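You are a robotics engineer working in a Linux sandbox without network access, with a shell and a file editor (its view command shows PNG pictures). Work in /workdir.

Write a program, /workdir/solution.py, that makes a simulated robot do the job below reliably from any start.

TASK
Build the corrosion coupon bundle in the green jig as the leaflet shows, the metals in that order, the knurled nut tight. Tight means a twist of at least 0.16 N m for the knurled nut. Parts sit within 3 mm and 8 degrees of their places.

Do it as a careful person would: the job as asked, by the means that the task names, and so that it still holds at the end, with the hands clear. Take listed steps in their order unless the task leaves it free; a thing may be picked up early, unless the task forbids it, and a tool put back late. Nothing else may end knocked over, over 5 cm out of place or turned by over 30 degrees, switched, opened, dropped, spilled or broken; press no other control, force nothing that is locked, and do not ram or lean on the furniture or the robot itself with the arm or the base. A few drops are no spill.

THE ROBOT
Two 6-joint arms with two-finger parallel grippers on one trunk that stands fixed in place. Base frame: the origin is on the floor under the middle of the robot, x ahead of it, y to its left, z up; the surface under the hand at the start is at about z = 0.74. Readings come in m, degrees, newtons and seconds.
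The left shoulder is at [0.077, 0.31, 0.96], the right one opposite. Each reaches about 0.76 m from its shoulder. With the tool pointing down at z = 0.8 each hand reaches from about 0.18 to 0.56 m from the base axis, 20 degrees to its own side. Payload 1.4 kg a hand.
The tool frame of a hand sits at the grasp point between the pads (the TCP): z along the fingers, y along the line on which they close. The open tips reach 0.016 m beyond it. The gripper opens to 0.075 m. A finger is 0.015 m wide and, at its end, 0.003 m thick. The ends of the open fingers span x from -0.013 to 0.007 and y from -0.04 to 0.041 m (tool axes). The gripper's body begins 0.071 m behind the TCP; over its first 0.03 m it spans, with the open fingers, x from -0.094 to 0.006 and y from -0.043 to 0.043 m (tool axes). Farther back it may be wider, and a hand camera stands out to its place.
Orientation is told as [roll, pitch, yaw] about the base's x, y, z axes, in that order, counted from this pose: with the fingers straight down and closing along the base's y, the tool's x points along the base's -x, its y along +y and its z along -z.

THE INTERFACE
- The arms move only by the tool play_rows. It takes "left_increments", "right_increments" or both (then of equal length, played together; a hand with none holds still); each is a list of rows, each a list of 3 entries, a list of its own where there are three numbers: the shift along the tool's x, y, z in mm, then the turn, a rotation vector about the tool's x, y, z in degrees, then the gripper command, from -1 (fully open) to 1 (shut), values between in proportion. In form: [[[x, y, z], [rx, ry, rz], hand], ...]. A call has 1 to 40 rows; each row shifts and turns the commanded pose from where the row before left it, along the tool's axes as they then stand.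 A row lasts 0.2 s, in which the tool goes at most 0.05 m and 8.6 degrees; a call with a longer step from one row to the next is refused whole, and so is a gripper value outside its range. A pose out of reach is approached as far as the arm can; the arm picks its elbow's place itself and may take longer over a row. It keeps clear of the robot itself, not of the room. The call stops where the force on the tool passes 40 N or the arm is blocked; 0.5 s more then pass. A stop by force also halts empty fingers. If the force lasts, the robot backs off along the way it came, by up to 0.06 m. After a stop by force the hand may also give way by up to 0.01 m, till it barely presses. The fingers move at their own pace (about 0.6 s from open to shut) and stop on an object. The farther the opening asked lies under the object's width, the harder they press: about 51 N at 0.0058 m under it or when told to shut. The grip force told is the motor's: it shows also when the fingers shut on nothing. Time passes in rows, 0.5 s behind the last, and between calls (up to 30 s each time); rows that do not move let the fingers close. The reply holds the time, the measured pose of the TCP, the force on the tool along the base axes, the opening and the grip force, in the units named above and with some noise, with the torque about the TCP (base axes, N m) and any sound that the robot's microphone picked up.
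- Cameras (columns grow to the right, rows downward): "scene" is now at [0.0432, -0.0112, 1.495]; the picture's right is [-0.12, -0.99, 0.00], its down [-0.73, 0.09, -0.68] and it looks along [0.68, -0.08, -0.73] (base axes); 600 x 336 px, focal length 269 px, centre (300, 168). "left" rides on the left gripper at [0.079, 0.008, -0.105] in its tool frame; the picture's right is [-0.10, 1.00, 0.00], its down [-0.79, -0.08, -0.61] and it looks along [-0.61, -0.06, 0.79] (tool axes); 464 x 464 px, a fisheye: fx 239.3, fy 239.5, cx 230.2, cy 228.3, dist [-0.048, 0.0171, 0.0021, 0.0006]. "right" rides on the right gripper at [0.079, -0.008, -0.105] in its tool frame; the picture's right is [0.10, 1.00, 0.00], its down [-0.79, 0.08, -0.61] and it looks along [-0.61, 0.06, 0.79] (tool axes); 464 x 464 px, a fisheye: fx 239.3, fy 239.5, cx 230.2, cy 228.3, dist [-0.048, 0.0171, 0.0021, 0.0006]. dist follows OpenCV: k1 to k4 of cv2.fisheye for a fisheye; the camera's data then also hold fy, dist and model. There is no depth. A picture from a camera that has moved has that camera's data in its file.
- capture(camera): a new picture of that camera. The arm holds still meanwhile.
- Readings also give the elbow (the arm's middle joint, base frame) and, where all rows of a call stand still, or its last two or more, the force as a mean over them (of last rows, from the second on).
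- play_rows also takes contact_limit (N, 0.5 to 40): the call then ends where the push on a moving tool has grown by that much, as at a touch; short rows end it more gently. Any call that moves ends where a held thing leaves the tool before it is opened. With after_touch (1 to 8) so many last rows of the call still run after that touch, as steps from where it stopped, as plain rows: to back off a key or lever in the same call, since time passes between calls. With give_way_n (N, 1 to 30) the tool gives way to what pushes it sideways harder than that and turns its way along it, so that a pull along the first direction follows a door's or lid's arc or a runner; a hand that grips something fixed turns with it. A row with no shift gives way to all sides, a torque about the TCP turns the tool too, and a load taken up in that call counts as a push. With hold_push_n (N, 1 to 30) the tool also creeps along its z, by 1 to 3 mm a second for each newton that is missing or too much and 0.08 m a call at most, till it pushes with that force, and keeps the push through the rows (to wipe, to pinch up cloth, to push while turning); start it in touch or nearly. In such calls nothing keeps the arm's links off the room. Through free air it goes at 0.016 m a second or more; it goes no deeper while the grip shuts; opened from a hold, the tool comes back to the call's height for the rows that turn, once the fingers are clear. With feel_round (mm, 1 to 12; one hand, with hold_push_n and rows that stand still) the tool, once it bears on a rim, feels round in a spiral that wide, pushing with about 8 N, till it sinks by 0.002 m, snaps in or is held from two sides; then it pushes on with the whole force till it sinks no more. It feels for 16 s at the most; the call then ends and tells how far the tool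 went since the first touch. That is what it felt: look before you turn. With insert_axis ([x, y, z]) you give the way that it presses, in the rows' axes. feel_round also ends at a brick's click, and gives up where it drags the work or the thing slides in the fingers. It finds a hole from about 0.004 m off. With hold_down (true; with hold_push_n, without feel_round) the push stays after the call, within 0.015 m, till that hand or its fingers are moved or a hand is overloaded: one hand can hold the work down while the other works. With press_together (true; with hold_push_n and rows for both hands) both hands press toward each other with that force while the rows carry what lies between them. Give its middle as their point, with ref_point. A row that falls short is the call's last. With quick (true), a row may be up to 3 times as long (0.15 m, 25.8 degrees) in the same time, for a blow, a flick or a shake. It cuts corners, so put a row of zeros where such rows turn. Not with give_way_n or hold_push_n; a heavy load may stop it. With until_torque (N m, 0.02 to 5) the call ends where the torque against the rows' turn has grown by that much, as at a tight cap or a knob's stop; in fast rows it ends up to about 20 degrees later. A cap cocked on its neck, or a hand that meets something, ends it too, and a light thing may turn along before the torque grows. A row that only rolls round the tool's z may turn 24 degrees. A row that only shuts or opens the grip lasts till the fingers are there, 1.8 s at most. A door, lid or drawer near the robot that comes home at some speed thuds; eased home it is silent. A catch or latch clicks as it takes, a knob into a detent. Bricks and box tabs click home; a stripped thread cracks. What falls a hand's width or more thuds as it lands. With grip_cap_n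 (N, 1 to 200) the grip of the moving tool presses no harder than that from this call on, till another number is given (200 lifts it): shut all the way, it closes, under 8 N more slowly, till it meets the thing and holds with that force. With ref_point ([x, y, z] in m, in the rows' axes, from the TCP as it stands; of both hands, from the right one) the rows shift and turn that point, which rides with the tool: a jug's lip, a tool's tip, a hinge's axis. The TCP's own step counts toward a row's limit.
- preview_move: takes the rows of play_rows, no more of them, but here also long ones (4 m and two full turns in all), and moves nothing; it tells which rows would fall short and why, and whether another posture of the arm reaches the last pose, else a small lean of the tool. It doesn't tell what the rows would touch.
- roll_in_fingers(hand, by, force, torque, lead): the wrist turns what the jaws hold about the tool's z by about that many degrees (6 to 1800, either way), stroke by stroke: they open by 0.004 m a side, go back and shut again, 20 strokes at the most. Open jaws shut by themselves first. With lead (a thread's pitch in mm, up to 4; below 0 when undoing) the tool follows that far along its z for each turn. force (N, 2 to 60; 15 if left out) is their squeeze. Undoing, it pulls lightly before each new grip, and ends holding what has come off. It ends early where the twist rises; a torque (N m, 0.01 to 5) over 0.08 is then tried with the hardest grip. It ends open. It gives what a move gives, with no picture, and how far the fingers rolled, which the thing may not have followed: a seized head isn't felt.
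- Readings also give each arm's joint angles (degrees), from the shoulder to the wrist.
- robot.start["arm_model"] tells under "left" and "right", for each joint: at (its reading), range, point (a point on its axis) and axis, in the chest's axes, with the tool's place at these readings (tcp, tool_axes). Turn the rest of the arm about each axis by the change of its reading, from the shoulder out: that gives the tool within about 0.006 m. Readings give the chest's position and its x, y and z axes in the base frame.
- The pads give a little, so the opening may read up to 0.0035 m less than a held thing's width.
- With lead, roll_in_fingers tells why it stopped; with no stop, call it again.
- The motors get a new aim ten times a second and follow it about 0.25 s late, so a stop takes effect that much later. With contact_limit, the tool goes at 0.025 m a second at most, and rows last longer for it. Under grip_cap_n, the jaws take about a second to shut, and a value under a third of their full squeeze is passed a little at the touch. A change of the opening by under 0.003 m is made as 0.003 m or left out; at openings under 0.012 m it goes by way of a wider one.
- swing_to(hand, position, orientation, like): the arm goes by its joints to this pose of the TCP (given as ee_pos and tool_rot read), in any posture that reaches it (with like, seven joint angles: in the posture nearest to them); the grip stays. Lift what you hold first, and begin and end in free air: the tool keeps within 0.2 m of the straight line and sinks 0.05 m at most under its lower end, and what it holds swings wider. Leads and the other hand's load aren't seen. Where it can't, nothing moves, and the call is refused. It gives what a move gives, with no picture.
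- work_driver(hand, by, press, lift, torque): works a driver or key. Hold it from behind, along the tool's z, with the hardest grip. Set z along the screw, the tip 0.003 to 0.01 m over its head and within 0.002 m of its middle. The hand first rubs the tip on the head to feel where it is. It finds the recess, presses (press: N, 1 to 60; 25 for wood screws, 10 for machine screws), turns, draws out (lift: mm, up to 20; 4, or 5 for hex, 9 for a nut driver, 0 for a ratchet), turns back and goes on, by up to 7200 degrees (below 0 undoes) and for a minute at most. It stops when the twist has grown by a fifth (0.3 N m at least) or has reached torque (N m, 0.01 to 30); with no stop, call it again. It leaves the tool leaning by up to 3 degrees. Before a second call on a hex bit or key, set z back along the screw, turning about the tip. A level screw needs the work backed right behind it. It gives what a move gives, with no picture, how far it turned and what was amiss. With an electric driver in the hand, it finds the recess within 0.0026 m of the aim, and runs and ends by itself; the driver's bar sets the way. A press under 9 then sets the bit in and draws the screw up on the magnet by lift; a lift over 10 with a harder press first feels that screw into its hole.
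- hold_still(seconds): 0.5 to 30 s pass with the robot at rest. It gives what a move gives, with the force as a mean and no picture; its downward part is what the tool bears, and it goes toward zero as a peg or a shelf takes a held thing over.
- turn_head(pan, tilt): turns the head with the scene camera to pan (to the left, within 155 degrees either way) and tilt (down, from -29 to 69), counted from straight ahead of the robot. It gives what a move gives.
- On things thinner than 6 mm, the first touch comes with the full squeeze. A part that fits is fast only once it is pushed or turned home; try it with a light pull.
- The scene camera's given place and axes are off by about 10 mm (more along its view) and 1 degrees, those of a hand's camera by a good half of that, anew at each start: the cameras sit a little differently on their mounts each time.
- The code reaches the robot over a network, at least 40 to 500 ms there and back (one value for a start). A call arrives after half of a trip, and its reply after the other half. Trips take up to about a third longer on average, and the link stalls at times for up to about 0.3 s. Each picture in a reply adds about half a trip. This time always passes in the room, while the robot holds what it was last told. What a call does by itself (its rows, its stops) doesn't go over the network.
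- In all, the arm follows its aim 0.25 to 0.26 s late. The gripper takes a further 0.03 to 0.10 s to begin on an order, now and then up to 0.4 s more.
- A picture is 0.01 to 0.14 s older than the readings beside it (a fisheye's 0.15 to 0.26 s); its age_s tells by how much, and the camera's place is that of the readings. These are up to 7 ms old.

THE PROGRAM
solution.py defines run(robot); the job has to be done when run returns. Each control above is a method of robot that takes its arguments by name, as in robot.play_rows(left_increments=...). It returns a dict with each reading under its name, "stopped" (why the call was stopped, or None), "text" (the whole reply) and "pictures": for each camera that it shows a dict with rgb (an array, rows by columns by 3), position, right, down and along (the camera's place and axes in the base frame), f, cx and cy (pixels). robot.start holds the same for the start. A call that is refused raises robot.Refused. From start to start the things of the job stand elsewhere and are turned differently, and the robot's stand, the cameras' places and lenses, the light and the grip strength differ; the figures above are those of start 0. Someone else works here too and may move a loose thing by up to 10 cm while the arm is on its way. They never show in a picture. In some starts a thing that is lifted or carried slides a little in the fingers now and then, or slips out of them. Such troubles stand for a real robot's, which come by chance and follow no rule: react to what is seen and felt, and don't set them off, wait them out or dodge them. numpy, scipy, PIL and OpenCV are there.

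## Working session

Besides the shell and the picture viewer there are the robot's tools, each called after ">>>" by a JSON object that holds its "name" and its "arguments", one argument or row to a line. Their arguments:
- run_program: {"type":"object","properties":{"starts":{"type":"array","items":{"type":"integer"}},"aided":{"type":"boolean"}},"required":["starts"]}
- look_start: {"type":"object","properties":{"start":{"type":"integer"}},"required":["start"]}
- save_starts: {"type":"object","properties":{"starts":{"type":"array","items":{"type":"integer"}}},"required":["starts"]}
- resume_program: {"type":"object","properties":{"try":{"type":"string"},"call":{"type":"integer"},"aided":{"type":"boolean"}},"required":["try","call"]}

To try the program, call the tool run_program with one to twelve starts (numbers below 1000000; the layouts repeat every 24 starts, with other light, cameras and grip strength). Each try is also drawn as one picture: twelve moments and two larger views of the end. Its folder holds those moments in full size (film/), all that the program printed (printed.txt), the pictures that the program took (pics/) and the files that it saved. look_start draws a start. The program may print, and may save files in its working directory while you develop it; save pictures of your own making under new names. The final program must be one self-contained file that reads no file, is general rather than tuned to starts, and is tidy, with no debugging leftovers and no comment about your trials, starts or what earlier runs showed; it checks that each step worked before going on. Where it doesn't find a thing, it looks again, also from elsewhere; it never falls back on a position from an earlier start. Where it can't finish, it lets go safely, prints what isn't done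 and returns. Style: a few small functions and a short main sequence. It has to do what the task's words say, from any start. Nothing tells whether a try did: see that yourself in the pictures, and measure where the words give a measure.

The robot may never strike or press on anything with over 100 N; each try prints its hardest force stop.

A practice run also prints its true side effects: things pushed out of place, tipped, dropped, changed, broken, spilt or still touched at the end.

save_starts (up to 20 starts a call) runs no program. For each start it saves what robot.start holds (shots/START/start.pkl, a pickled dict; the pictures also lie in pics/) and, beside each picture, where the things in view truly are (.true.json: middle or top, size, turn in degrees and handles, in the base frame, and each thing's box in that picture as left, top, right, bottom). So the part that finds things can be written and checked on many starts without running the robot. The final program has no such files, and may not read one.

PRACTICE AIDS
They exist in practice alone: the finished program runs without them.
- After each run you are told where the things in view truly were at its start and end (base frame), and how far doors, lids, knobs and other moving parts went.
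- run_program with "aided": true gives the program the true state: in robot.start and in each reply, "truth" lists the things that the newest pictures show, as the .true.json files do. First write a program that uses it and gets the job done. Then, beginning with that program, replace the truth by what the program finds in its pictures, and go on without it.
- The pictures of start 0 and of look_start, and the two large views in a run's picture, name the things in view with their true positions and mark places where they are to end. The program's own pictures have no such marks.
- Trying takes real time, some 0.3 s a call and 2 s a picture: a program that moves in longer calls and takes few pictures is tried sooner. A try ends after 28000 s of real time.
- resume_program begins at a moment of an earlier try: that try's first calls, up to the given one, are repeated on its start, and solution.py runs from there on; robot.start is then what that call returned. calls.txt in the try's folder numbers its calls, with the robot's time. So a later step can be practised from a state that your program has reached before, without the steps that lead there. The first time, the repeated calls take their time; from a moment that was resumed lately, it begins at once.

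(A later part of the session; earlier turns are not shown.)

View /workdir/runs/030_start96/film.png

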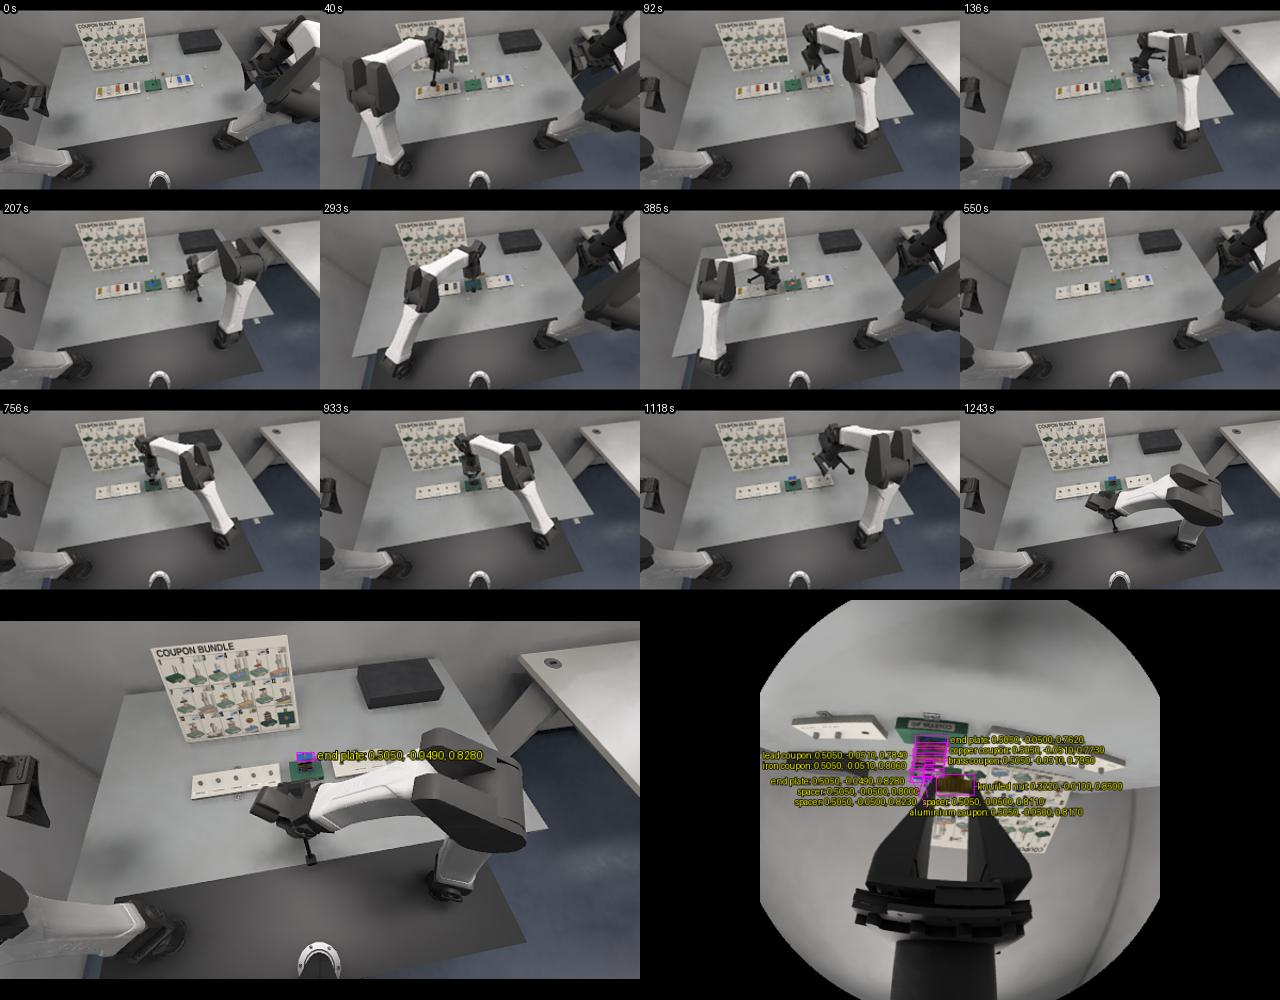

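```bash
cd /workdir && wc -l src/*.py && cat src/p1_geometry.py src/p2_kit.py
```

```text
  111 src/dev.py
  285 src/p1_geometry.py
  130 src/p2_kit.py
  330 src/p3_arm.py
  214 src/p4_parts.py
  109 src/p4b_search.py
  475 src/p5_task.py
  169 src/p6_nut.py
 1823 total
from collections import namedtuple
from itertools import islice, product

import cv2
import numpy as np
from scipy.linalg import block_diag
from scipy.ndimage import gaussian_filter1d
from scipy.spatial.transform import Rotation

MM = 1e-3
DEG = np.pi / 180
TABLE_Z = 0.74
UP = np.array([0.0, 0.0, 1.0])


class Trouble(Exception):
    """A step that cannot be finished."""


class Mislaid(Trouble):
    """A part is not where it was thought to be."""


# ---------------------------------------------------------------- geometry

def pose(R=None, p=(0, 0, 0)):
    T = np.eye(4)
    if R is not None:
        T[:3, :3] = R
    T[:3, 3] = p
    return T


def turn(vector):
    return cv2.Rodrigues(np.asarray(vector, float))[0]


def turn_of(R):
    return Rotation.from_matrix(R).as_rotvec()


def inv(T):
    return pose(T[:3, :3].T, -T[:3, :3].T @ T[:3, 3])


def apply(T, points):
    return np.asarray(points, float) @ T[:3, :3].T + T[:3, 3]


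def shifted(T, by):
    return pose(T[:3, :3], T[:3, 3] + by)


def nudged(T, x):
    """T shifted by x[:3] and turned about its own origin by x[3:6]."""
    return pose(turn(x[3:6]) @ T[:3, :3], T[:3, 3] + x[:3])


def gap(A, B):
    """The nudge that takes pose B to pose A."""
    return np.r_[A[:3, 3] - B[:3, 3], turn_of(A[:3, :3] @ B[:3, :3].T)]


def unit(v):
    return v / (np.linalg.norm(v, axis=-1, keepdims=True) + 1e-12)


def heading(angle):
    return np.array([np.cos(angle), np.sin(angle), 0.0])


def yaw_of(P):
    return np.arctan2(P[1, 0], P[0, 0])


def upright(place, yaw=0.0):
    return pose(turn(UP * yaw), place)


def wrap(angle, period=2 * np.pi):
    return (angle + period / 2) % period - period / 2


def tool_axes(yaw, lean, roll=0.0):
    """Fingers leaning from straight down towards the heading yaw."""
    return turn(UP * yaw) @ turn([0, -lean, 0]) @ turn(UP * roll) @ np.diag([-1.0, 1.0, -1.0])


# ---------------------------------------------------------------- pictures

class View:
    """A picture, its lens and the pose T of its camera."""

    def __init__(self, picture):
        self.rgb = np.asarray(picture["rgb"], np.float32)
        axes = np.array([picture["right"], picture["down"], picture["along"]], float).T
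        self.T = pose(Rotation.from_matrix(axes).as_matrix(), picture["position"])
        self.f = np.array([picture["f"], picture.get("fy", picture["f"])])
        self.c = np.array([picture["cx"], picture["cy"]])
        self.k = picture.get("dist")
        self.free = np.ones(self.rgb.shape[:2], np.uint8)
        if self.k is not None:
            v, u = np.indices(self.free.shape)
            self.free[np.hypot(u - self.c[0], v - self.c[1]) > 1.04 * self.f[0]] = 0
        self.free[:3] = self.free[-3:] = self.free[:, :3] = self.free[:, -3:] = 0

    def stretch(self, angle):
        a, k = angle * angle, self.k
        return 1 + a * (k[0] + a * (k[1] + a * (k[2] + a * k[3])))

    def lens(self, X):
        if self.k is None:
            return X[..., :2] / np.maximum(X[..., 2:], 1e-3) * self.f + self.c
        r = np.hypot(X[..., 0], X[..., 1]) + 1e-12
        angle = np.minimum(np.arctan2(r, X[..., 2]), 1.6)
        return X[..., :2] * (angle * self.stretch(angle) / r)[..., None] * self.f + self.c

    def pixels(self, points, T=None):
        return self.lens(apply(inv(self.T if T is None else T), points))

    def rays(self, uv):
        m = (np.asarray(uv, float) - self.c) / self.f
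        depth = np.ones(m.shape[:-1] + (1,))
        if self.k is not None:
            angle = radius = np.linalg.norm(m, axis=-1, keepdims=True) + 1e-12
            for _ in range(6):
                angle = radius / self.stretch(angle)
            m, depth = m * np.sin(angle) / radius, np.cos(angle)
        return unit(np.concatenate([m, depth], -1)) @ self.T[:3, :3].T

    def on_level(self, uv, z):
        rays = self.rays(uv)
        return self.T[:3, 3] + rays * (z - self.T[2, 3]) / np.minimum(rays[..., 2:], -1e-3)

    def sample(self, uv, image=None, how=cv2.INTER_LINEAR):
        image = self.rgb if image is None else image
        flat = np.asarray(uv, np.float32).reshape(-1, 2)
        padded = np.resize(flat, (len(flat) // 512 + 1, 512, 2))
        values = cv2.remap(image, padded, None, how).reshape((-1,) + image.shape[2:])
        return values[:len(flat)].reshape(np.shape(uv)[:-1] + image.shape[2:])

    def shows(self, uv):
        return self.sample(uv, self.free, cv2.INTER_NEAREST) > 0

    def hide(self, points, margin=3):
        """Leave out of use the part of the picture behind the hull of these points."""
        hull = cv2.convexHull(np.round(self.pixels(points)).astype(np.int32))
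        cv2.fillConvexPoly(self.free, hull, 0)
        cv2.polylines(self.free, [hull], True, 0, 2 * margin)


# An outline is an array of edge samples: a point and the edge's direction there.

def line(a, b, n, trim=0.06):
    a, b = np.asarray(a, float), np.asarray(b, float)
    points = a + np.linspace(trim, 1 - trim, n)[:, None] * (b - a)
    return np.stack([points, np.tile(unit(b - a), (n, 1))], 1)


def loop(corners, z, spacing):
    pairs = zip(corners, np.roll(corners, -1, 0))
    return np.vstack([line([*a, z], [*b, z], max(3, int(np.linalg.norm(b - a) / spacing)), 0.12 / max(1, np.linalg.norm(b - a) / 0.025))
                      for a, b in pairs])


def arc(centre, radius, n, middle=0.0, span=2 * np.pi):
    a = middle + span * ((np.arange(n) + 0.5) / n - 0.5)
    out = np.c_[np.cos(a), np.sin(a), 0 * a]
    return np.stack([np.asarray(centre) + radius * out, np.cross(UP, out)], 1)


def flanks(foot, top, radius, eye, n):
    """The two sides of a cylinder as seen from eye."""
    side = radius * unit(np.cross(np.subtract(top, foot), np.subtract(foot, eye)))
    return np.vstack([line(foot - side, top - side, n, 0), line(top + side, foot + side, n, 0)])


def placed(T, outline):
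    return np.stack([apply(T, outline[:, 0]), outline[:, 1] @ T[:3, :3].T], 1)


def rectangle(x0, x1, y0, y1):
    return np.array([(x0, y0), (x1, y0), (x1, y1), (x0, y1)], float)


def drawn(view, outline):
    """Pixels of an outline and the normals to it in the picture."""
    uv = view.pixels(outline[:, 0])
    along = unit(view.pixels(outline[:, 0] + 1e-4 * outline[:, 1]) - uv)
    return uv, np.c_[-along[:, 1], along[:, 0]]


def find_edges(view, uv, normals, reach):
    """Per sample: distance along the normal to the best edge, its strength, its step in brightness."""
    steps = np.arange(-reach - 2, reach + 2.01, 0.5)
    along = np.c_[normals[:, 1], -normals[:, 0]]
    spots = uv[:, None] + steps[:, None] * normals[:, None]
    profile = sum(view.sample(spots + k * along[:, None]) for k in (-0.8, 0, 0.8)) / 3
    slope = 2 * gaussian_filter1d(profile, 1.2, axis=1, order=1)
    size = np.linalg.norm(slope, axis=2)
    peak = np.zeros(size.shape)
    peak[:, 4:-4] = (size[:, 4:-4] >= size[:, 5:-3]) & (size[:, 4:-4] > size[:, 3:-5])
    peak *= size * np.exp(-0.5 * (steps / (0.7 * reach)) ** 2)
    rows, best = np.arange(len(uv)), np.clip(peak.argmax(1), 1, len(steps) - 2)
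    a, b, c = (size[rows, best + k] for k in (-1, 0, 1))
    distance = steps[best] + 0.25 * (a - c) / np.minimum(a - 2 * b + c, -1e-6)
    return distance, b * (peak[rows, best] > 0), slope[rows, best].sum(1) / (np.sqrt(3) * b + 1e-6)


def fit_edges(shots, spread, x=None, reaches=(4, 3, 2, 2), faint=4.0):
    """Fit parameters x (prior: 0 +- spread) so that outlines lie on the pictures' edges.

    shots: pairs of a view and a function from x to the outline in the view's frame.
    Returns x, its covariance and the share of the samples that lie on an edge.
    """
    n = len(spread)
    x = np.r_[np.zeros(n) if x is None else x, 0.0]
    spread = np.r_[spread, 0.15]
    for reach in reaches:
        rows, errors, weights = [], [], []
        for view, outline_of in shots:
            uv, normals = drawn(view, outline_of(x[:n]))
            seen = view.shows(uv)
            if not seen.any():
                continue
            uv, normals = uv[seen], normals[seen]
            distance, strength, step = find_edges(view, uv, normals, reach)
            moves = [((view.pixels(outline_of(x[:n] + d)[seen, 0]) - uv) * normals).sum(1) / 1e-3
                     for d in np.diag(spread[:n]) * 1e-3]
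            rows.append(np.array(moves + [step * spread[n]]).T)
            errors.append(distance - step * x[n])
            weights.append(strength ** 2 / (strength ** 2 + (2 * faint) ** 2) * (strength > faint))
        if not rows:
            return x[:n], np.diag(spread[:n] ** 2), 0.0
        J, error, weight = np.vstack(rows), np.concatenate(errors), np.concatenate(weights)
        dx = np.zeros(n + 1)
        for width in reach * np.array([0.6, 0.4, 0.3, 0.2, 0.2]):
            w = weight / (1 + ((error - J @ dx) / width) ** 2) ** 2 / 0.4 ** 2
            H = J.T @ (J * w[:, None]) + np.eye(n + 1)
            dx = np.linalg.solve(H, J.T @ (w * error) - x / spread)
        x = x + dx * spread
    share = np.mean((np.abs(error - J @ dx) < 0.7) & (weight > 0))
    return x[:n], (np.linalg.inv(H) * np.outer(spread, spread))[:n, :n], share


def edge_maps(view, blur, where=1):
    """For eight directions of the normal, how much of an edge lies near each pixel."""
    smooth = cv2.GaussianBlur(view.rgb, (0, 0), 0.8)
    gx, gy = cv2.Sobel(smooth, cv2.CV_32F, 1, 0), cv2.Sobel(smooth, cv2.CV_32F, 0, 1)
    maps = []
    for a in np.arange(8) * np.pi / 8:
        c, s = np.float32(np.cos(a)), np.float32(np.sin(a))
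        m = np.linalg.norm(gx * c + gy * s, axis=2) - 1.5 * np.linalg.norm(gy * c - gx * s, axis=2)
        m = np.clip(m / 80, 0, 1) * view.free * where
        maps.append(cv2.GaussianBlur(m, (0, 0), blur) - cv2.GaussianBlur(m, (0, 0), 4 * blur))
    return np.array(maps)


def on_edges(view, maps, outline, pivot, nudges):
    """How well an outline lies on the edge maps after each of these nudges about a pivot."""
    normals = drawn(view, outline)[1]
    bins = np.round(np.arctan2(normals[:, 1], normals[:, 0]) / (np.pi / 8)).astype(int) % 8
    turns = Rotation.from_rotvec(-nudges[:, 3:]).as_matrix()
    uv = view.pixels((outline[:, 0] - pivot) @ turns + (pivot + nudges[:, :3])[:, None])
    uv = np.clip(np.round(uv).astype(int), 0, np.array(view.free.shape[::-1]) - 1)
    return maps[bins, uv[..., 1], uv[..., 0]].mean(1)


def search_pose(view, outline, spread, blurs=(4.0, 2.0, 1.0)):
    """The nudge of the camera, within about spread, that best lays an outline on the picture."""
    outline = outline[view.shows(view.pixels(outline[:, 0]))]
    if len(outline) < 10:
        return np.zeros(6)
    outline = outline[::max(1, len(outline) // 150)]
    random, best = np.random.default_rng(0), np.zeros((1, 6))
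    for level, blur in enumerate(blurs):
        maps = edge_maps(view, blur)
        for step in range(3):
            first = level == step == 0
            width = 1.0 if first else 0.35 * 0.72 ** (3 * level + step)
            tries = best[random.integers(len(best), size=3000 if first else 700)]
            tries = np.vstack([best, tries + random.normal(size=tries.shape) * spread * width])
            score = on_edges(view, maps, outline, view.T[:3, 3], -tries) * (1 - 0.004 * ((tries / spread) ** 2).sum(1))
            best = tries[np.argsort(-score)[:24 if level == 0 else 8]]
    return best[0]


# ---------------------------------------------------------------- the kit
# Kit frame: the origin is on the table under the jig's pocket, x away from the robot, y to its left.

TABLE_DEPTH = 0.59
JIG = rectangle(-40, 40, -55, 55) * MM
JIG_TOP = 20 * MM
RACKS = [rectangle(-45.7, 45.5, 89, 381) * MM, rectangle(-45.7, 45.5, -277, -93) * MM]
RACK_TOP = 14 * MM
PINS = np.array([[-16, -20.7, 0], [16, -20.7, 0]]) * MM
PIN_TOP = 90 * MM
POCKET = np.array([heading(k * np.pi / 3)[:2] for k in range(6)]) * 7.85 * MM
PLATE = rectangle(-12.7, 12.7, -25.5, 25.5) * MM
COUPON_PEGS = [np.array([6, 119 + 58 * k, 24]) * MM for k in range(5)]
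END_PLATE_PEGS = [np.array([6, -185 - 58 * k, 24]) * MM for k in range(2)]
PEGS = COUPON_PEGS + END_PLATE_PEGS
ROD_STAND = np.array([6, -125, 3]) * MM
POCKET_FLOOR = 8 * MM
ROD_TOP = 102 * MM
THREAD_START = 95.5 * MM
NUT_SEAT = 90.5 * MM


def box(corners, top, bottom=0.0):
    return [[*corners.min(0)[:2], bottom], [*corners.max(0)[:2], top]]


class Kit:
    """The fixed jig and racks, the parts that lie about, those built in so far and those not found again."""

    def __init__(self):
        self.loose, self.built, self.lost = [], [], []
        self.pegs, self.first_views = PEGS, []

    def covers(self, place):
        """Whether this place of the table lies under the jig, a rack or one of their screw tabs."""
        for corners in [JIG] + RACKS:
            x, y = np.abs(place[:2] - corners.mean(0)) - np.ptp(corners, axis=0) / 2
            if max(x, y) < 2 * MM or (x < 20 * MM and abs(place[1] - corners[:, 1].mean()) < 10 * MM):
                return True
        return False

    def explains(self, part, P):
        """Whether what looks like this part at P is only another known part, a peg or the rod's stand."""
        known = [other.middle() for other in self.loose + self.built if other is not part and other.kind == part.kind]
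        if part.kind == "ring":
            known += [peg - UP * z * MM for peg in PEGS for z in (0, 6)] + [ROD_STAND + UP * 0.007]
        return any(np.linalg.norm(part.middle(P) - place) < 7 * MM for place in known)

    def boxes(self, but):
        """The lower and upper corners of boxes round everything on the table but these parts."""
        square = rectangle(-1, 1, -1, 1) * MM
        boxes = [box(JIG, JIG_TOP)] + [box(rack, RACK_TOP) for rack in RACKS]
        boxes += [box(square * [62, 9] + [0, corners[:, 1].mean()], 4 * MM) for corners in [JIG] + RACKS]
        boxes += [box(square * 2.3 + pin[:2], PIN_TOP) for pin in PINS]
        boxes += [box(square * half + peg[:2], peg[2] + top * MM) for peg in PEGS for half, top in ((6, 0), (2, 5))]
        for part in self.loose + self.built:
            if part not in but:
                hull = apply(part.P, part.hull())
                boxes.append(box(hull, hull[:, 2].max(), hull[:, 2].min() * (part in self.loose)))
        return np.array(boxes)[:, :1], np.array(boxes)[:, 1:]

    def clearance(self, points, but=()):
        """The least distance of the points from anything on the table, below 0 if inside."""
        low, high = self.boxes(but)
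        outside = np.maximum(low - points, points - high)
        return (np.linalg.norm(np.maximum(outside, 0), axis=2) + np.minimum(outside.max(2), 0)).min()

    def afloat(self, part, P):
        """How far a part at P is from the table and all on it; below 0 if it is sunk into something."""
        hull = apply(P, part.hull())
        return min(self.clearance(hull, [part]), hull[:, 2].min())

    def drop(self, points, but=()):
        """How far the points can sink before one meets the table or what is on it; below 0 if they are too low."""
        low, high = self.boxes(but)
        over = (np.maximum(low - points, points - high)[..., :2] < MM).all(2)
        return (points[:, 2] - (over * high[..., 2]).max(0)).min()

    def in_sight(self, part, eye):
        """Whether nothing on the table stands between the eye and the top of a part."""
        alike = [other for other in self.loose if np.linalg.norm((other.P - part.P)[:3, 3]) < 10 * MM]
        return self.clearance(np.linspace(apply(part.P, UP * part.height), eye, 60)[1:], alike) > 1.5 * MM

    def mask(self, view, part):
        """Leave out of use what stands higher than a part and may hide it."""
        middle = part.middle()
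        for (low,), (high,) in zip(*self.boxes([part])):
            low, high = np.maximum(low, middle - [0.07, 0.07, -0.004]), np.minimum(high, middle + 0.07)
            if (low < high).all():
                view.hide(np.array(list(product(*zip(low, high)))), 1)

    def outline(self, eye):
        edges = [loop(JIG, JIG_TOP, 4 * MM)] + [loop(rack, RACK_TOP, 7 * MM) for rack in RACKS]
        edges += [flanks(pin + UP * 0.028, pin + UP * 0.084, 2.5 * MM, eye, 10) for pin in PINS]
        edges += [loop(PLATE[:, ::-1] + peg[:2], peg[2] + 3 * MM, 6 * MM) for peg in self.pegs]
        for side in (-1, 1):
            if side * eye[1] > 0.085:
                edges.append(line([-0.04, side * 0.055, 0], [0.04, side * 0.055, 0], 12))
        outline = np.vstack(edges)
        return outline[np.linalg.norm(outline[:, 0] - eye, axis=1) < max(0.33, 2 * eye[2])]


def green_spots(view):
    """Centres of green patches, the largest first, each with its area in pixels."""
    rgb = cv2.GaussianBlur(view.rgb, (0, 0), 1)
    rgb = rgb / np.median(rgb[rgb.max(2) > 70], axis=0)
    green = (rgb[..., 1] > 1.5 * rgb[..., 0]) & (rgb[..., 1] > 1.12 * rgb[..., 2]) & (rgb[..., 1] > 0.25)
    green = cv2.morphologyEx(green.astype(np.uint8) * view.free, cv2.MORPH_CLOSE, np.ones((3, 3)))
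    _, _, stats, centres = cv2.connectedComponentsWithStats(green)
    return [(centres[k], stats[k, 4]) for k in 1 + np.argsort(-stats[1:, 4])]


def kit_in_scene(view, kit):
    """The kit's pose in the frame of the view, or None."""
    def outline_at(x):
        return placed(pose(turn(UP * x[2]), [x[0], x[1], 0]), outline)

    outline = kit.outline(np.array([-0.45, 0, 0.75]))
    maps = edge_maps(view, 1.0).max(0)
    best = (0.3, None)
    for centre, area in green_spots(view)[:3]:
        spot = view.on_level(centre, JIG_TOP)
        tries = [np.array([spot[0] + dx, spot[1], yaw * DEG]) for dx in (-0.004, 0, 0.004, 0.008) for yaw in range(-180, 180)]
        first = max(tries, key=lambda x: view.sample(view.pixels(outline_at(x)[:, 0]), maps).mean())
        x, _, share = fit_edges([(view, lambda x: outline_at(first + x))], [0.01, 0.01, 0.05], reaches=(3, 2, 2))
        if area > 100 and share > best[0]:
            best = (share, first + x)
    return None if best[1] is None else pose(turn(UP * best[1][2]), [*best[1][:2], 0])
```

```bash
cd /workdir && cat src/p3_arm.py
```

```text
# ---------------------------------------------------------------- the arms

JOINTS = [0, 1, 3, 4, 5, 6]
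WIDE = 0.075
CRUISE = 0.15
FRICTION = np.array([0.15, 0.4, 0.6, 0.65, 0.55, 0.6]) * DEG
BACK_OFF = np.array([0.9, 0, 0, 0, 1.6, 2.0]) * DEG
MARGIN = np.array([3, 3, 18, 5, 5, 5]) * DEG
STRAIGHT_ELBOW = 22 * DEG
FINGER = np.array([(7.37, 14.91, -31.4), (7.13, 7.51, -13.27), (6.93, 2.69, 14.34),
                   (6.29, 0.35, 14.58), (-4.85, -0.23, 12.6), (-33.3, 1.1, -18.76)]) * MM


class Chain:
    """The nominal kinematics of one arm; frame takes the base frame to the kit's."""

    def __init__(self, start, side):
        model, chest = start["arm_model"][side], np.array(start["chest position"])
        self.zero = np.radians(model["at"])[JOINTS]
        self.low, self.high = np.radians(model["range"])[JOINTS].T
        self.low[2] = STRAIGHT_ELBOW
        self.points = np.array(model["point"])[JOINTS] + chest
        self.axes = unit(np.array(model["axis"])[JOINTS])
        self.tool = pose(Rotation.from_matrix(np.array(model["tool_axes"]).T).as_matrix(), model["tcp"] + chest)
        self.frame = pose(None, -TABLE_Z * UP)

    def forward(self, q):
        """The tool's pose and its Jacobian."""
        R, p = self.frame[:3, :3], self.frame[:3, 3]
        axes, points = np.empty((2, 6, 3))
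        for k in range(6):
            axes[k], points[k] = R @ self.axes[k], R @ self.points[k] + p
            R = R @ turn(self.axes[k] * (q[k] - self.zero[k]))
            p = points[k] - R @ self.points[k]
        T = pose(R, p) @ self.tool
        return T, np.vstack([np.cross(axes, T[:3, 3] - points).T, axes.T])

    def inverse(self, T, q, margin=MARGIN, turning=0.5):
        """The joints that bring the tool nearest to T, and by how much it then misses."""
        weight = np.repeat([1, turning], 3)
        low, high = self.low + margin, self.high - margin
        q = np.clip(q, low, high)
        for _ in range(40):
            now, J = self.forward(q)
            miss, J = gap(T, now) * weight, J * weight[:, None]
            pull = J.T @ miss
            J[:, ((q >= high) & (pull > 0)) | ((q <= low) & (pull < 0))] = 0
            step = np.linalg.solve(J.T @ J + 2e-5 * np.eye(6), J.T @ miss)
            if np.abs(step).max() < 3e-5:
                break
            q = np.clip(q + step * min(1, 0.4 / np.abs(step).max()), low, high)
        return q, np.linalg.norm(miss)


class Errors:
    """How far the tool truly is from its reading: a Gaussian process that learns from pictures."""

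    def __init__(self):
        self.samples, self.values, self.noises = [], [], []

    @staticmethod
    def features(q, T, J, travel):
        whole = np.eye(6)
        whole[:3, 3:] = np.cross(np.eye(3), T[:3, 3]).T
        steady = np.hstack([J * 2.2 * DEG, whole * [0.015, 0.015, 0.003, 0.003, 0.003, 0.015]])
        smooth = np.hstack([J * 0.5 * DEG, np.diag([1, 1, 1, 3, 3, 3]) * MM])
        return q, travel, steady, smooth, J * 0.2 * DEG

    @staticmethod
    def kernel(these, those):
        a, b = [[np.array(column) for column in zip(*samples)] for samples in (these, those)]
        near = np.exp(-0.5 * ((a[0][:, None] - b[0]) ** 2).sum(2) / 0.8 ** 2)
        lately = np.exp(-np.abs(a[1][:, None] - b[1]) / 2.0)
        steady, smooth, drift = (np.vstack(x) @ np.vstack(y).T for x, y in zip(a[2:], b[2:]))
        return steady + smooth * np.kron(near, np.ones((6, 6))) + drift * np.kron(lately, np.ones((6, 6)))

    def learn(self, sample, value, noise):
        for kept, new in ((self.samples, sample), (self.values, value), (self.noises, noise)):
            kept.append(new)
            del kept[12:-30]
        self.weights = np.linalg.inv(self.kernel(self.samples, self.samples) + block_diag(*self.noises))
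        self.gains = self.weights @ np.concatenate(self.values)

    def mean(self, sample):
        return self.kernel([sample], self.samples) @ self.gains if self.samples else np.zeros(6)

    def spread(self, sample):
        covariance = self.kernel([sample], [sample])
        if self.samples:
            cross = self.kernel([sample], self.samples)
            covariance = covariance - cross @ self.weights @ cross.T
        return np.sqrt(np.abs(np.diag(covariance)))


def finger_outline(opening):
    """The fingers' silhouette as their own camera sees it, in the tool frame."""
    edges = []
    for side in (-1, 1):
        corners = (FINGER + [0, opening / 2, 0]) * [1, side, 1]
        edges += [line(corners[k], corners[k + 1], n, trim)
                  for k, (n, trim) in enumerate([(10, 0.12), (10, 0.12), (3, 0.35), (4, 0.25), (14, 0.1)])]
    return np.vstack(edges)


def finger_corners(opening):
    """Corners of convex pieces that make up the two fingers, in the tool frame."""
    cuts = [(14.6, -5, 2.7), (-13, -28, 7.5), (-31, -46, 15), (-52, -75, 25), (-71, -94, 25)]
    cuts = np.array([[(7, 0, z), (7, thick, z), (far, 3, z), (far, 0, z)] for z, far, thick in cuts]) * MM
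    cuts[..., 1] += opening / 2
    return [np.vstack(cuts[k:k + 2]) * [1, side, 1] for side in (-1, 1) for k in range(4)]


def hand_points(opening):
    """Points on the fingers, the gripper's body and its camera, in the tool frame."""
    body = np.array([(x, y, z) for z in (-69, -110) for x, y in rectangle(-97, 10, -62, 62)]) * MM
    camera = np.array([(x, y, z) for y in (-24, 24) for x, z in ((10, -95), (88, -97), (107, -122), (88, -137))]) * MM
    points = []
    for corners in finger_corners(opening) + [body, camera]:
        rims = np.vstack(np.linspace(corners.reshape(2, 4, 3), np.roll(corners.reshape(2, 4, 3), 1, 1), 10).swapaxes(1, 2))
        points.append(np.vstack(np.linspace(rims[:, 0], rims[:, 1], 8)))
    return np.vstack(points)


class Arm:
    """One arm with its camera. Poses are true poses of the tool in the kit frame."""

    def __init__(self, robot, side, kit):
        self.robot, self.side, self.kit = robot, side, kit
        self.sign = 1 if side == "left" else -1
        self.chain, self.errors = Chain(robot.start, side), Errors()
        self.q, self.travel = self.chain.zero, 0.0
        self.read(robot.start)
        self.aim, self.lag = self.q.copy(), None
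        self.opening, self.held, self.grip, self.span = self.width, None, None, None
        self.mount = inv(self.reading) @ View(robot.start["pictures"][side]).T
        self.home = np.array([-35, 0, 85, 84, 90, -35]) * DEG

    def read(self, reply):
        self.reply = reply
        axes = Rotation.from_euler("xyz", reply[self.side + "_tool_rot"], degrees=True).as_matrix()
        self.reading = pose(axes @ tool_axes(0, 0), reply[self.side + "_ee_pos"])
        q = np.radians(reply[self.side + "_joint angles"])[JOINTS]
        q = self.chain.inverse(self.chain.frame @ self.reading, q, -MARGIN / 3)[0]
        self.travel += np.abs(q - self.q).max()
        self.q, self.width = q, reply[self.side + "_width"]

    @property
    def push(self):
        """The upward force on the tool, friction included."""
        return self.reply[self.side + "_contact_force"][2]

    def sample(self, q):
        return self.errors.features(q, *self.chain.forward(q), self.travel)

    def pose_at(self, q):
        return nudged(self.chain.forward(q)[0], self.errors.mean(self.sample(q)))

    @property
    def T(self):
        return self.pose_at(self.q)

    def solve(self, T, q=None, margin=MARGIN, turning=0.5):
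        """The joint readings at which the tool is nearest to T, and by how much it then misses."""
        q = self.q if q is None else q
        for _ in range(3):
            q, miss = self.chain.inverse(nudged(T, -self.errors.mean(self.sample(q))), q, margin, turning)
        return q, miss

    def reaches(self, T, margin=MARGIN):
        from_trunk = np.linalg.norm(apply(inv(self.chain.frame) @ T, [0 * UP, self.mount[:3, 3]])[:, :2], axis=1)
        return (from_trunk > (0.21, 0.15)).all() and self.solve(T, self.home, margin)[1] < 0.5 * MM

    def bearing(self, place):
        """The heading from the shoulder to a place."""
        x, y, _ = place - apply(self.chain.frame, self.chain.points[0])
        return np.arctan2(y, x)

    def over_table(self, x, y, z, yaw, lean):
        """A pose given in the base frame, with y and yaw (degrees) counted to this arm's own side."""
        return self.chain.frame @ pose(tool_axes(self.sign * yaw * DEG, lean * DEG), [x, self.sign * y, TABLE_Z + z])

    def rows(self, aims, step):
        """Rows that lead the command through these joint positions."""
        rows, q, here = [], self.aim, self.chain.forward(self.aim)[0]
        grip = float(np.clip(1 - 2 * self.opening / WIDE, -1, 1))
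        for aim in aims:
            ways = np.array([self.chain.forward(q + s * (aim - q))[1] @ (aim - q) for s in (0, 0.5, 1)])
            n = max(np.linalg.norm(ways[:, :3], axis=1).max() / step, np.linalg.norm(ways[:, 3:], axis=1).max() / (8.3 * DEG))
            for between in np.linspace(q, aim, int(n) + 2)[1:]:
                there = self.chain.forward(between)[0]
                move, here = inv(here) @ there, there
                rows.append((between, [(move[:3, 3] / MM).tolist(), (turn_of(move[:3, :3]) / DEG).tolist(), grip]))
            q = aim
        return rows

    def play(self, aims, step=0.035, rest=0, **options):
        """Command these joint positions in turn; False if the robot broke the move off."""
        aims = [np.clip(aim, self.chain.low + DEG, self.chain.high - DEG) for aim in aims]
        rows = self.rows(aims + (aims or [self.aim])[-1:] * rest, step)
        for first in range(0, len(rows), 40):
            joints, chunk = zip(*rows[first:first + 40])
            self.read(self.robot.play_rows(**{self.side + "_increments": list(chunk)}, **options))
            broken_off = self.reply["stopped"] or "as far as the arm can" in self.reply["text"]
            self.aim = self.q.copy() if broken_off else joints[-1]
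            if broken_off: note("BROKEN OFF", self.reply["stopped"] or self.reply["text"][-400:], self.T[:3, 3] / MM, self.q / DEG)  #DEV
            if self.held and not self.grips(self.span):
                note("LOST", self.held.name, self.width / MM, self.T[:3, 3] / MM)  #DEV
                raise Mislaid(f"the {self.held.name} slipped from the fingers")
            if broken_off:
                return False
        return True

    def grips(self, span):
        return abs(self.width + 1.5 * MM - span) < 2.5 * MM

    def set_opening(self, opening, **options):
        self.opening = opening
        self.play([], rest=1, **options)

    def move(self, T, height=CRUISE):
        """Travel to T in free air, with the tool at this height on the way."""
        if not any(self.play(self.way_to(T, height), rest=2) for _ in range(3)):
            raise Trouble(f"the {self.side} arm was stopped on its way")
        self.aim = self.q + np.clip(self.aim - self.q, -1.6 * FRICTION, 1.6 * FRICTION)
        self.lag = None

    def go_home(self):
        if np.abs(self.q - self.home).max() > 5 * DEG:
            self.move(self.pose_at(self.home))

    def way_to(self, T, height):
        here, goal = self.T, self.solve(T, self.solve(T, self.home)[0], turning=0.05)[0]
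        raised = [self.solve(shifted(A, UP * s * max(0, height - A[2, 3])), q, turning=0.05)[0]
                  for A, q in ((here, self.q), (T, goal)) for s in (0.5, 1)]
        way = [raised[0]]
        for q in np.linspace(raised[1], raised[3], 5):
            A = self.pose_at(q)
            way.append(q if A[2, 3] > height - 0.005 else self.solve(shifted(A, UP * (height - A[2, 3])), q, turning=0.05)[0])
        return [q for q in way + [raised[2]] if np.abs(q - self.q).max() > DEG] + [goal]

    def settle(self, T, lift=0.015):
        """Come to T from above, each joint always from the same side, so that its friction lag repeats."""
        q = self.solve(T, margin=MARGIN / 2)[0]
        up = self.solve(shifted(T, UP * lift), q, MARGIN / 2, 0.1)[0] - q
        first = self.lag is None
        if first:
            self.lag = np.where(BACK_OFF > 0, -1, np.clip(up / (2 * DEG), -1, 1)) * FRICTION
        aim = q - self.lag
        self.play([self.aim + up * (self.T[2, 3] < T[2, 3] + lift / 2), aim + up - BACK_OFF, aim + up - BACK_OFF / 2]
                  + list(np.linspace(aim + up, aim, 6)), 0.012, rest=2)
        self.lag += (self.q - self.aim - self.lag) * (0.9 if first else 0.5)

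    def shift(self, by, step=0.005, **options):
        """Move the command along a straight line."""
        T, n = self.T, int(np.linalg.norm(by) / 0.015) + 1
        joints = [self.q]
        for k in range(1, n + 1):
            joints.append(self.solve(shifted(T, np.multiply(by, k / n)), joints[-1], MARGIN / 2)[0])
        return self.play([self.aim + q - self.q for q in joints[1:]], step, **options)

    def touch_down(self, most, free_push):
        """Lower the hand in small steps till something bears it; free_push is what it reads in free air."""
        limit = np.clip(free_push, 1, 3) + 3
        for _ in range(round(most / 0.002)):
            if self.push < limit:
                self.shift(-UP * 0.002, 0.002)
        touches = self.push >= limit
        if self.push > limit + 12:
            self.shift(UP * 0.001)
        return touches

    def snap(self):
        """A picture from the hand, with the hand itself masked."""
        view = View(self.robot.capture(camera=self.side)["pictures"][self.side])
        view.T = self.mount
        view.bare = view.free.copy()
        for corners in finger_corners(self.width):
            view.hide(corners)
        view.hide(np.array([(x, y, z) for x, z in ((0.009, -0.065), (0.02, -0.15)) for y in (-0.06, 0, 0.06)]))
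        view.T = self.T @ self.mount
        keep(self, view)  #DEV
        return view

    def look(self):
        view = self.snap()
        self.locate(view)
        return view

    def calibrate(self):
        """Find how the camera sits on the hand from pictures of the fingers at two openings."""
        shots = []
        for opening in (0.02, WIDE):
            self.opening = opening
            self.play([], rest=6)
            view = self.snap()
            view.T, view.free = self.mount, view.bare
            shots.append((view, finger_outline(self.width)))
        spread = np.array([4, 4, 4, 7, 7, 7]) * MM
        x = search_pose(view, shots[-1][1], spread)
        x, _, share = fit_edges([(view, lambda x, edges=edges: placed(self.mount @ inv(nudged(self.mount, x)), edges))
                                 for view, edges in shots], spread, x)
        note("mount", round(share, 2), x / MM)  #DEV
        if share > 0.7:
            self.mount = nudged(self.mount, x)
        return share > 0.7

    def locate(self, view):
        """Set the view's pose by the kit's edges and learn the arm's error from it, if enough of them show and fit."""
        sample = self.sample(self.q)
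        T, spread = self.T, self.errors.spread(sample) + np.array([1, 1, 1, 5, 5, 5]) * MM
        outline = self.kit.outline(view.T[:3, 3])
        seen = view.shows(view.pixels(outline[:, 0])).sum()
        if seen < 40:
            return
        for search in range(3 if seen > 110 else 1):
            view.T = T @ self.mount
            if search or spread[:3].max() > 4 * MM:
                view.T = nudged(view.T, search_pose(view, outline, spread * max(1, search)))
            first = view.T @ inv(self.mount)
            outline = self.kit.outline(view.T[:3, 3])
            x, covariance, share = fit_edges([(view, lambda x: placed(first @ inv(nudged(first, x)), outline))], spread)
            note("locate", search, round(share, 2), seen, gap(nudged(first, x), T) / MM, spread[:3] / MM, np.sqrt(np.diag(covariance))[:3] / MM)  #DEV
            if share > 0.55:
                floor = np.diag(np.array([0.1, 0.1, 0.1, 1, 1, 1]) * MM) ** 2
                self.errors.learn(sample, gap(nudged(first, x), self.chain.forward(self.q)[0]), 4 * covariance + floor)
                break
        view.T = self.T @ self.mount
        keep(self, view, outline)  #DEV
```

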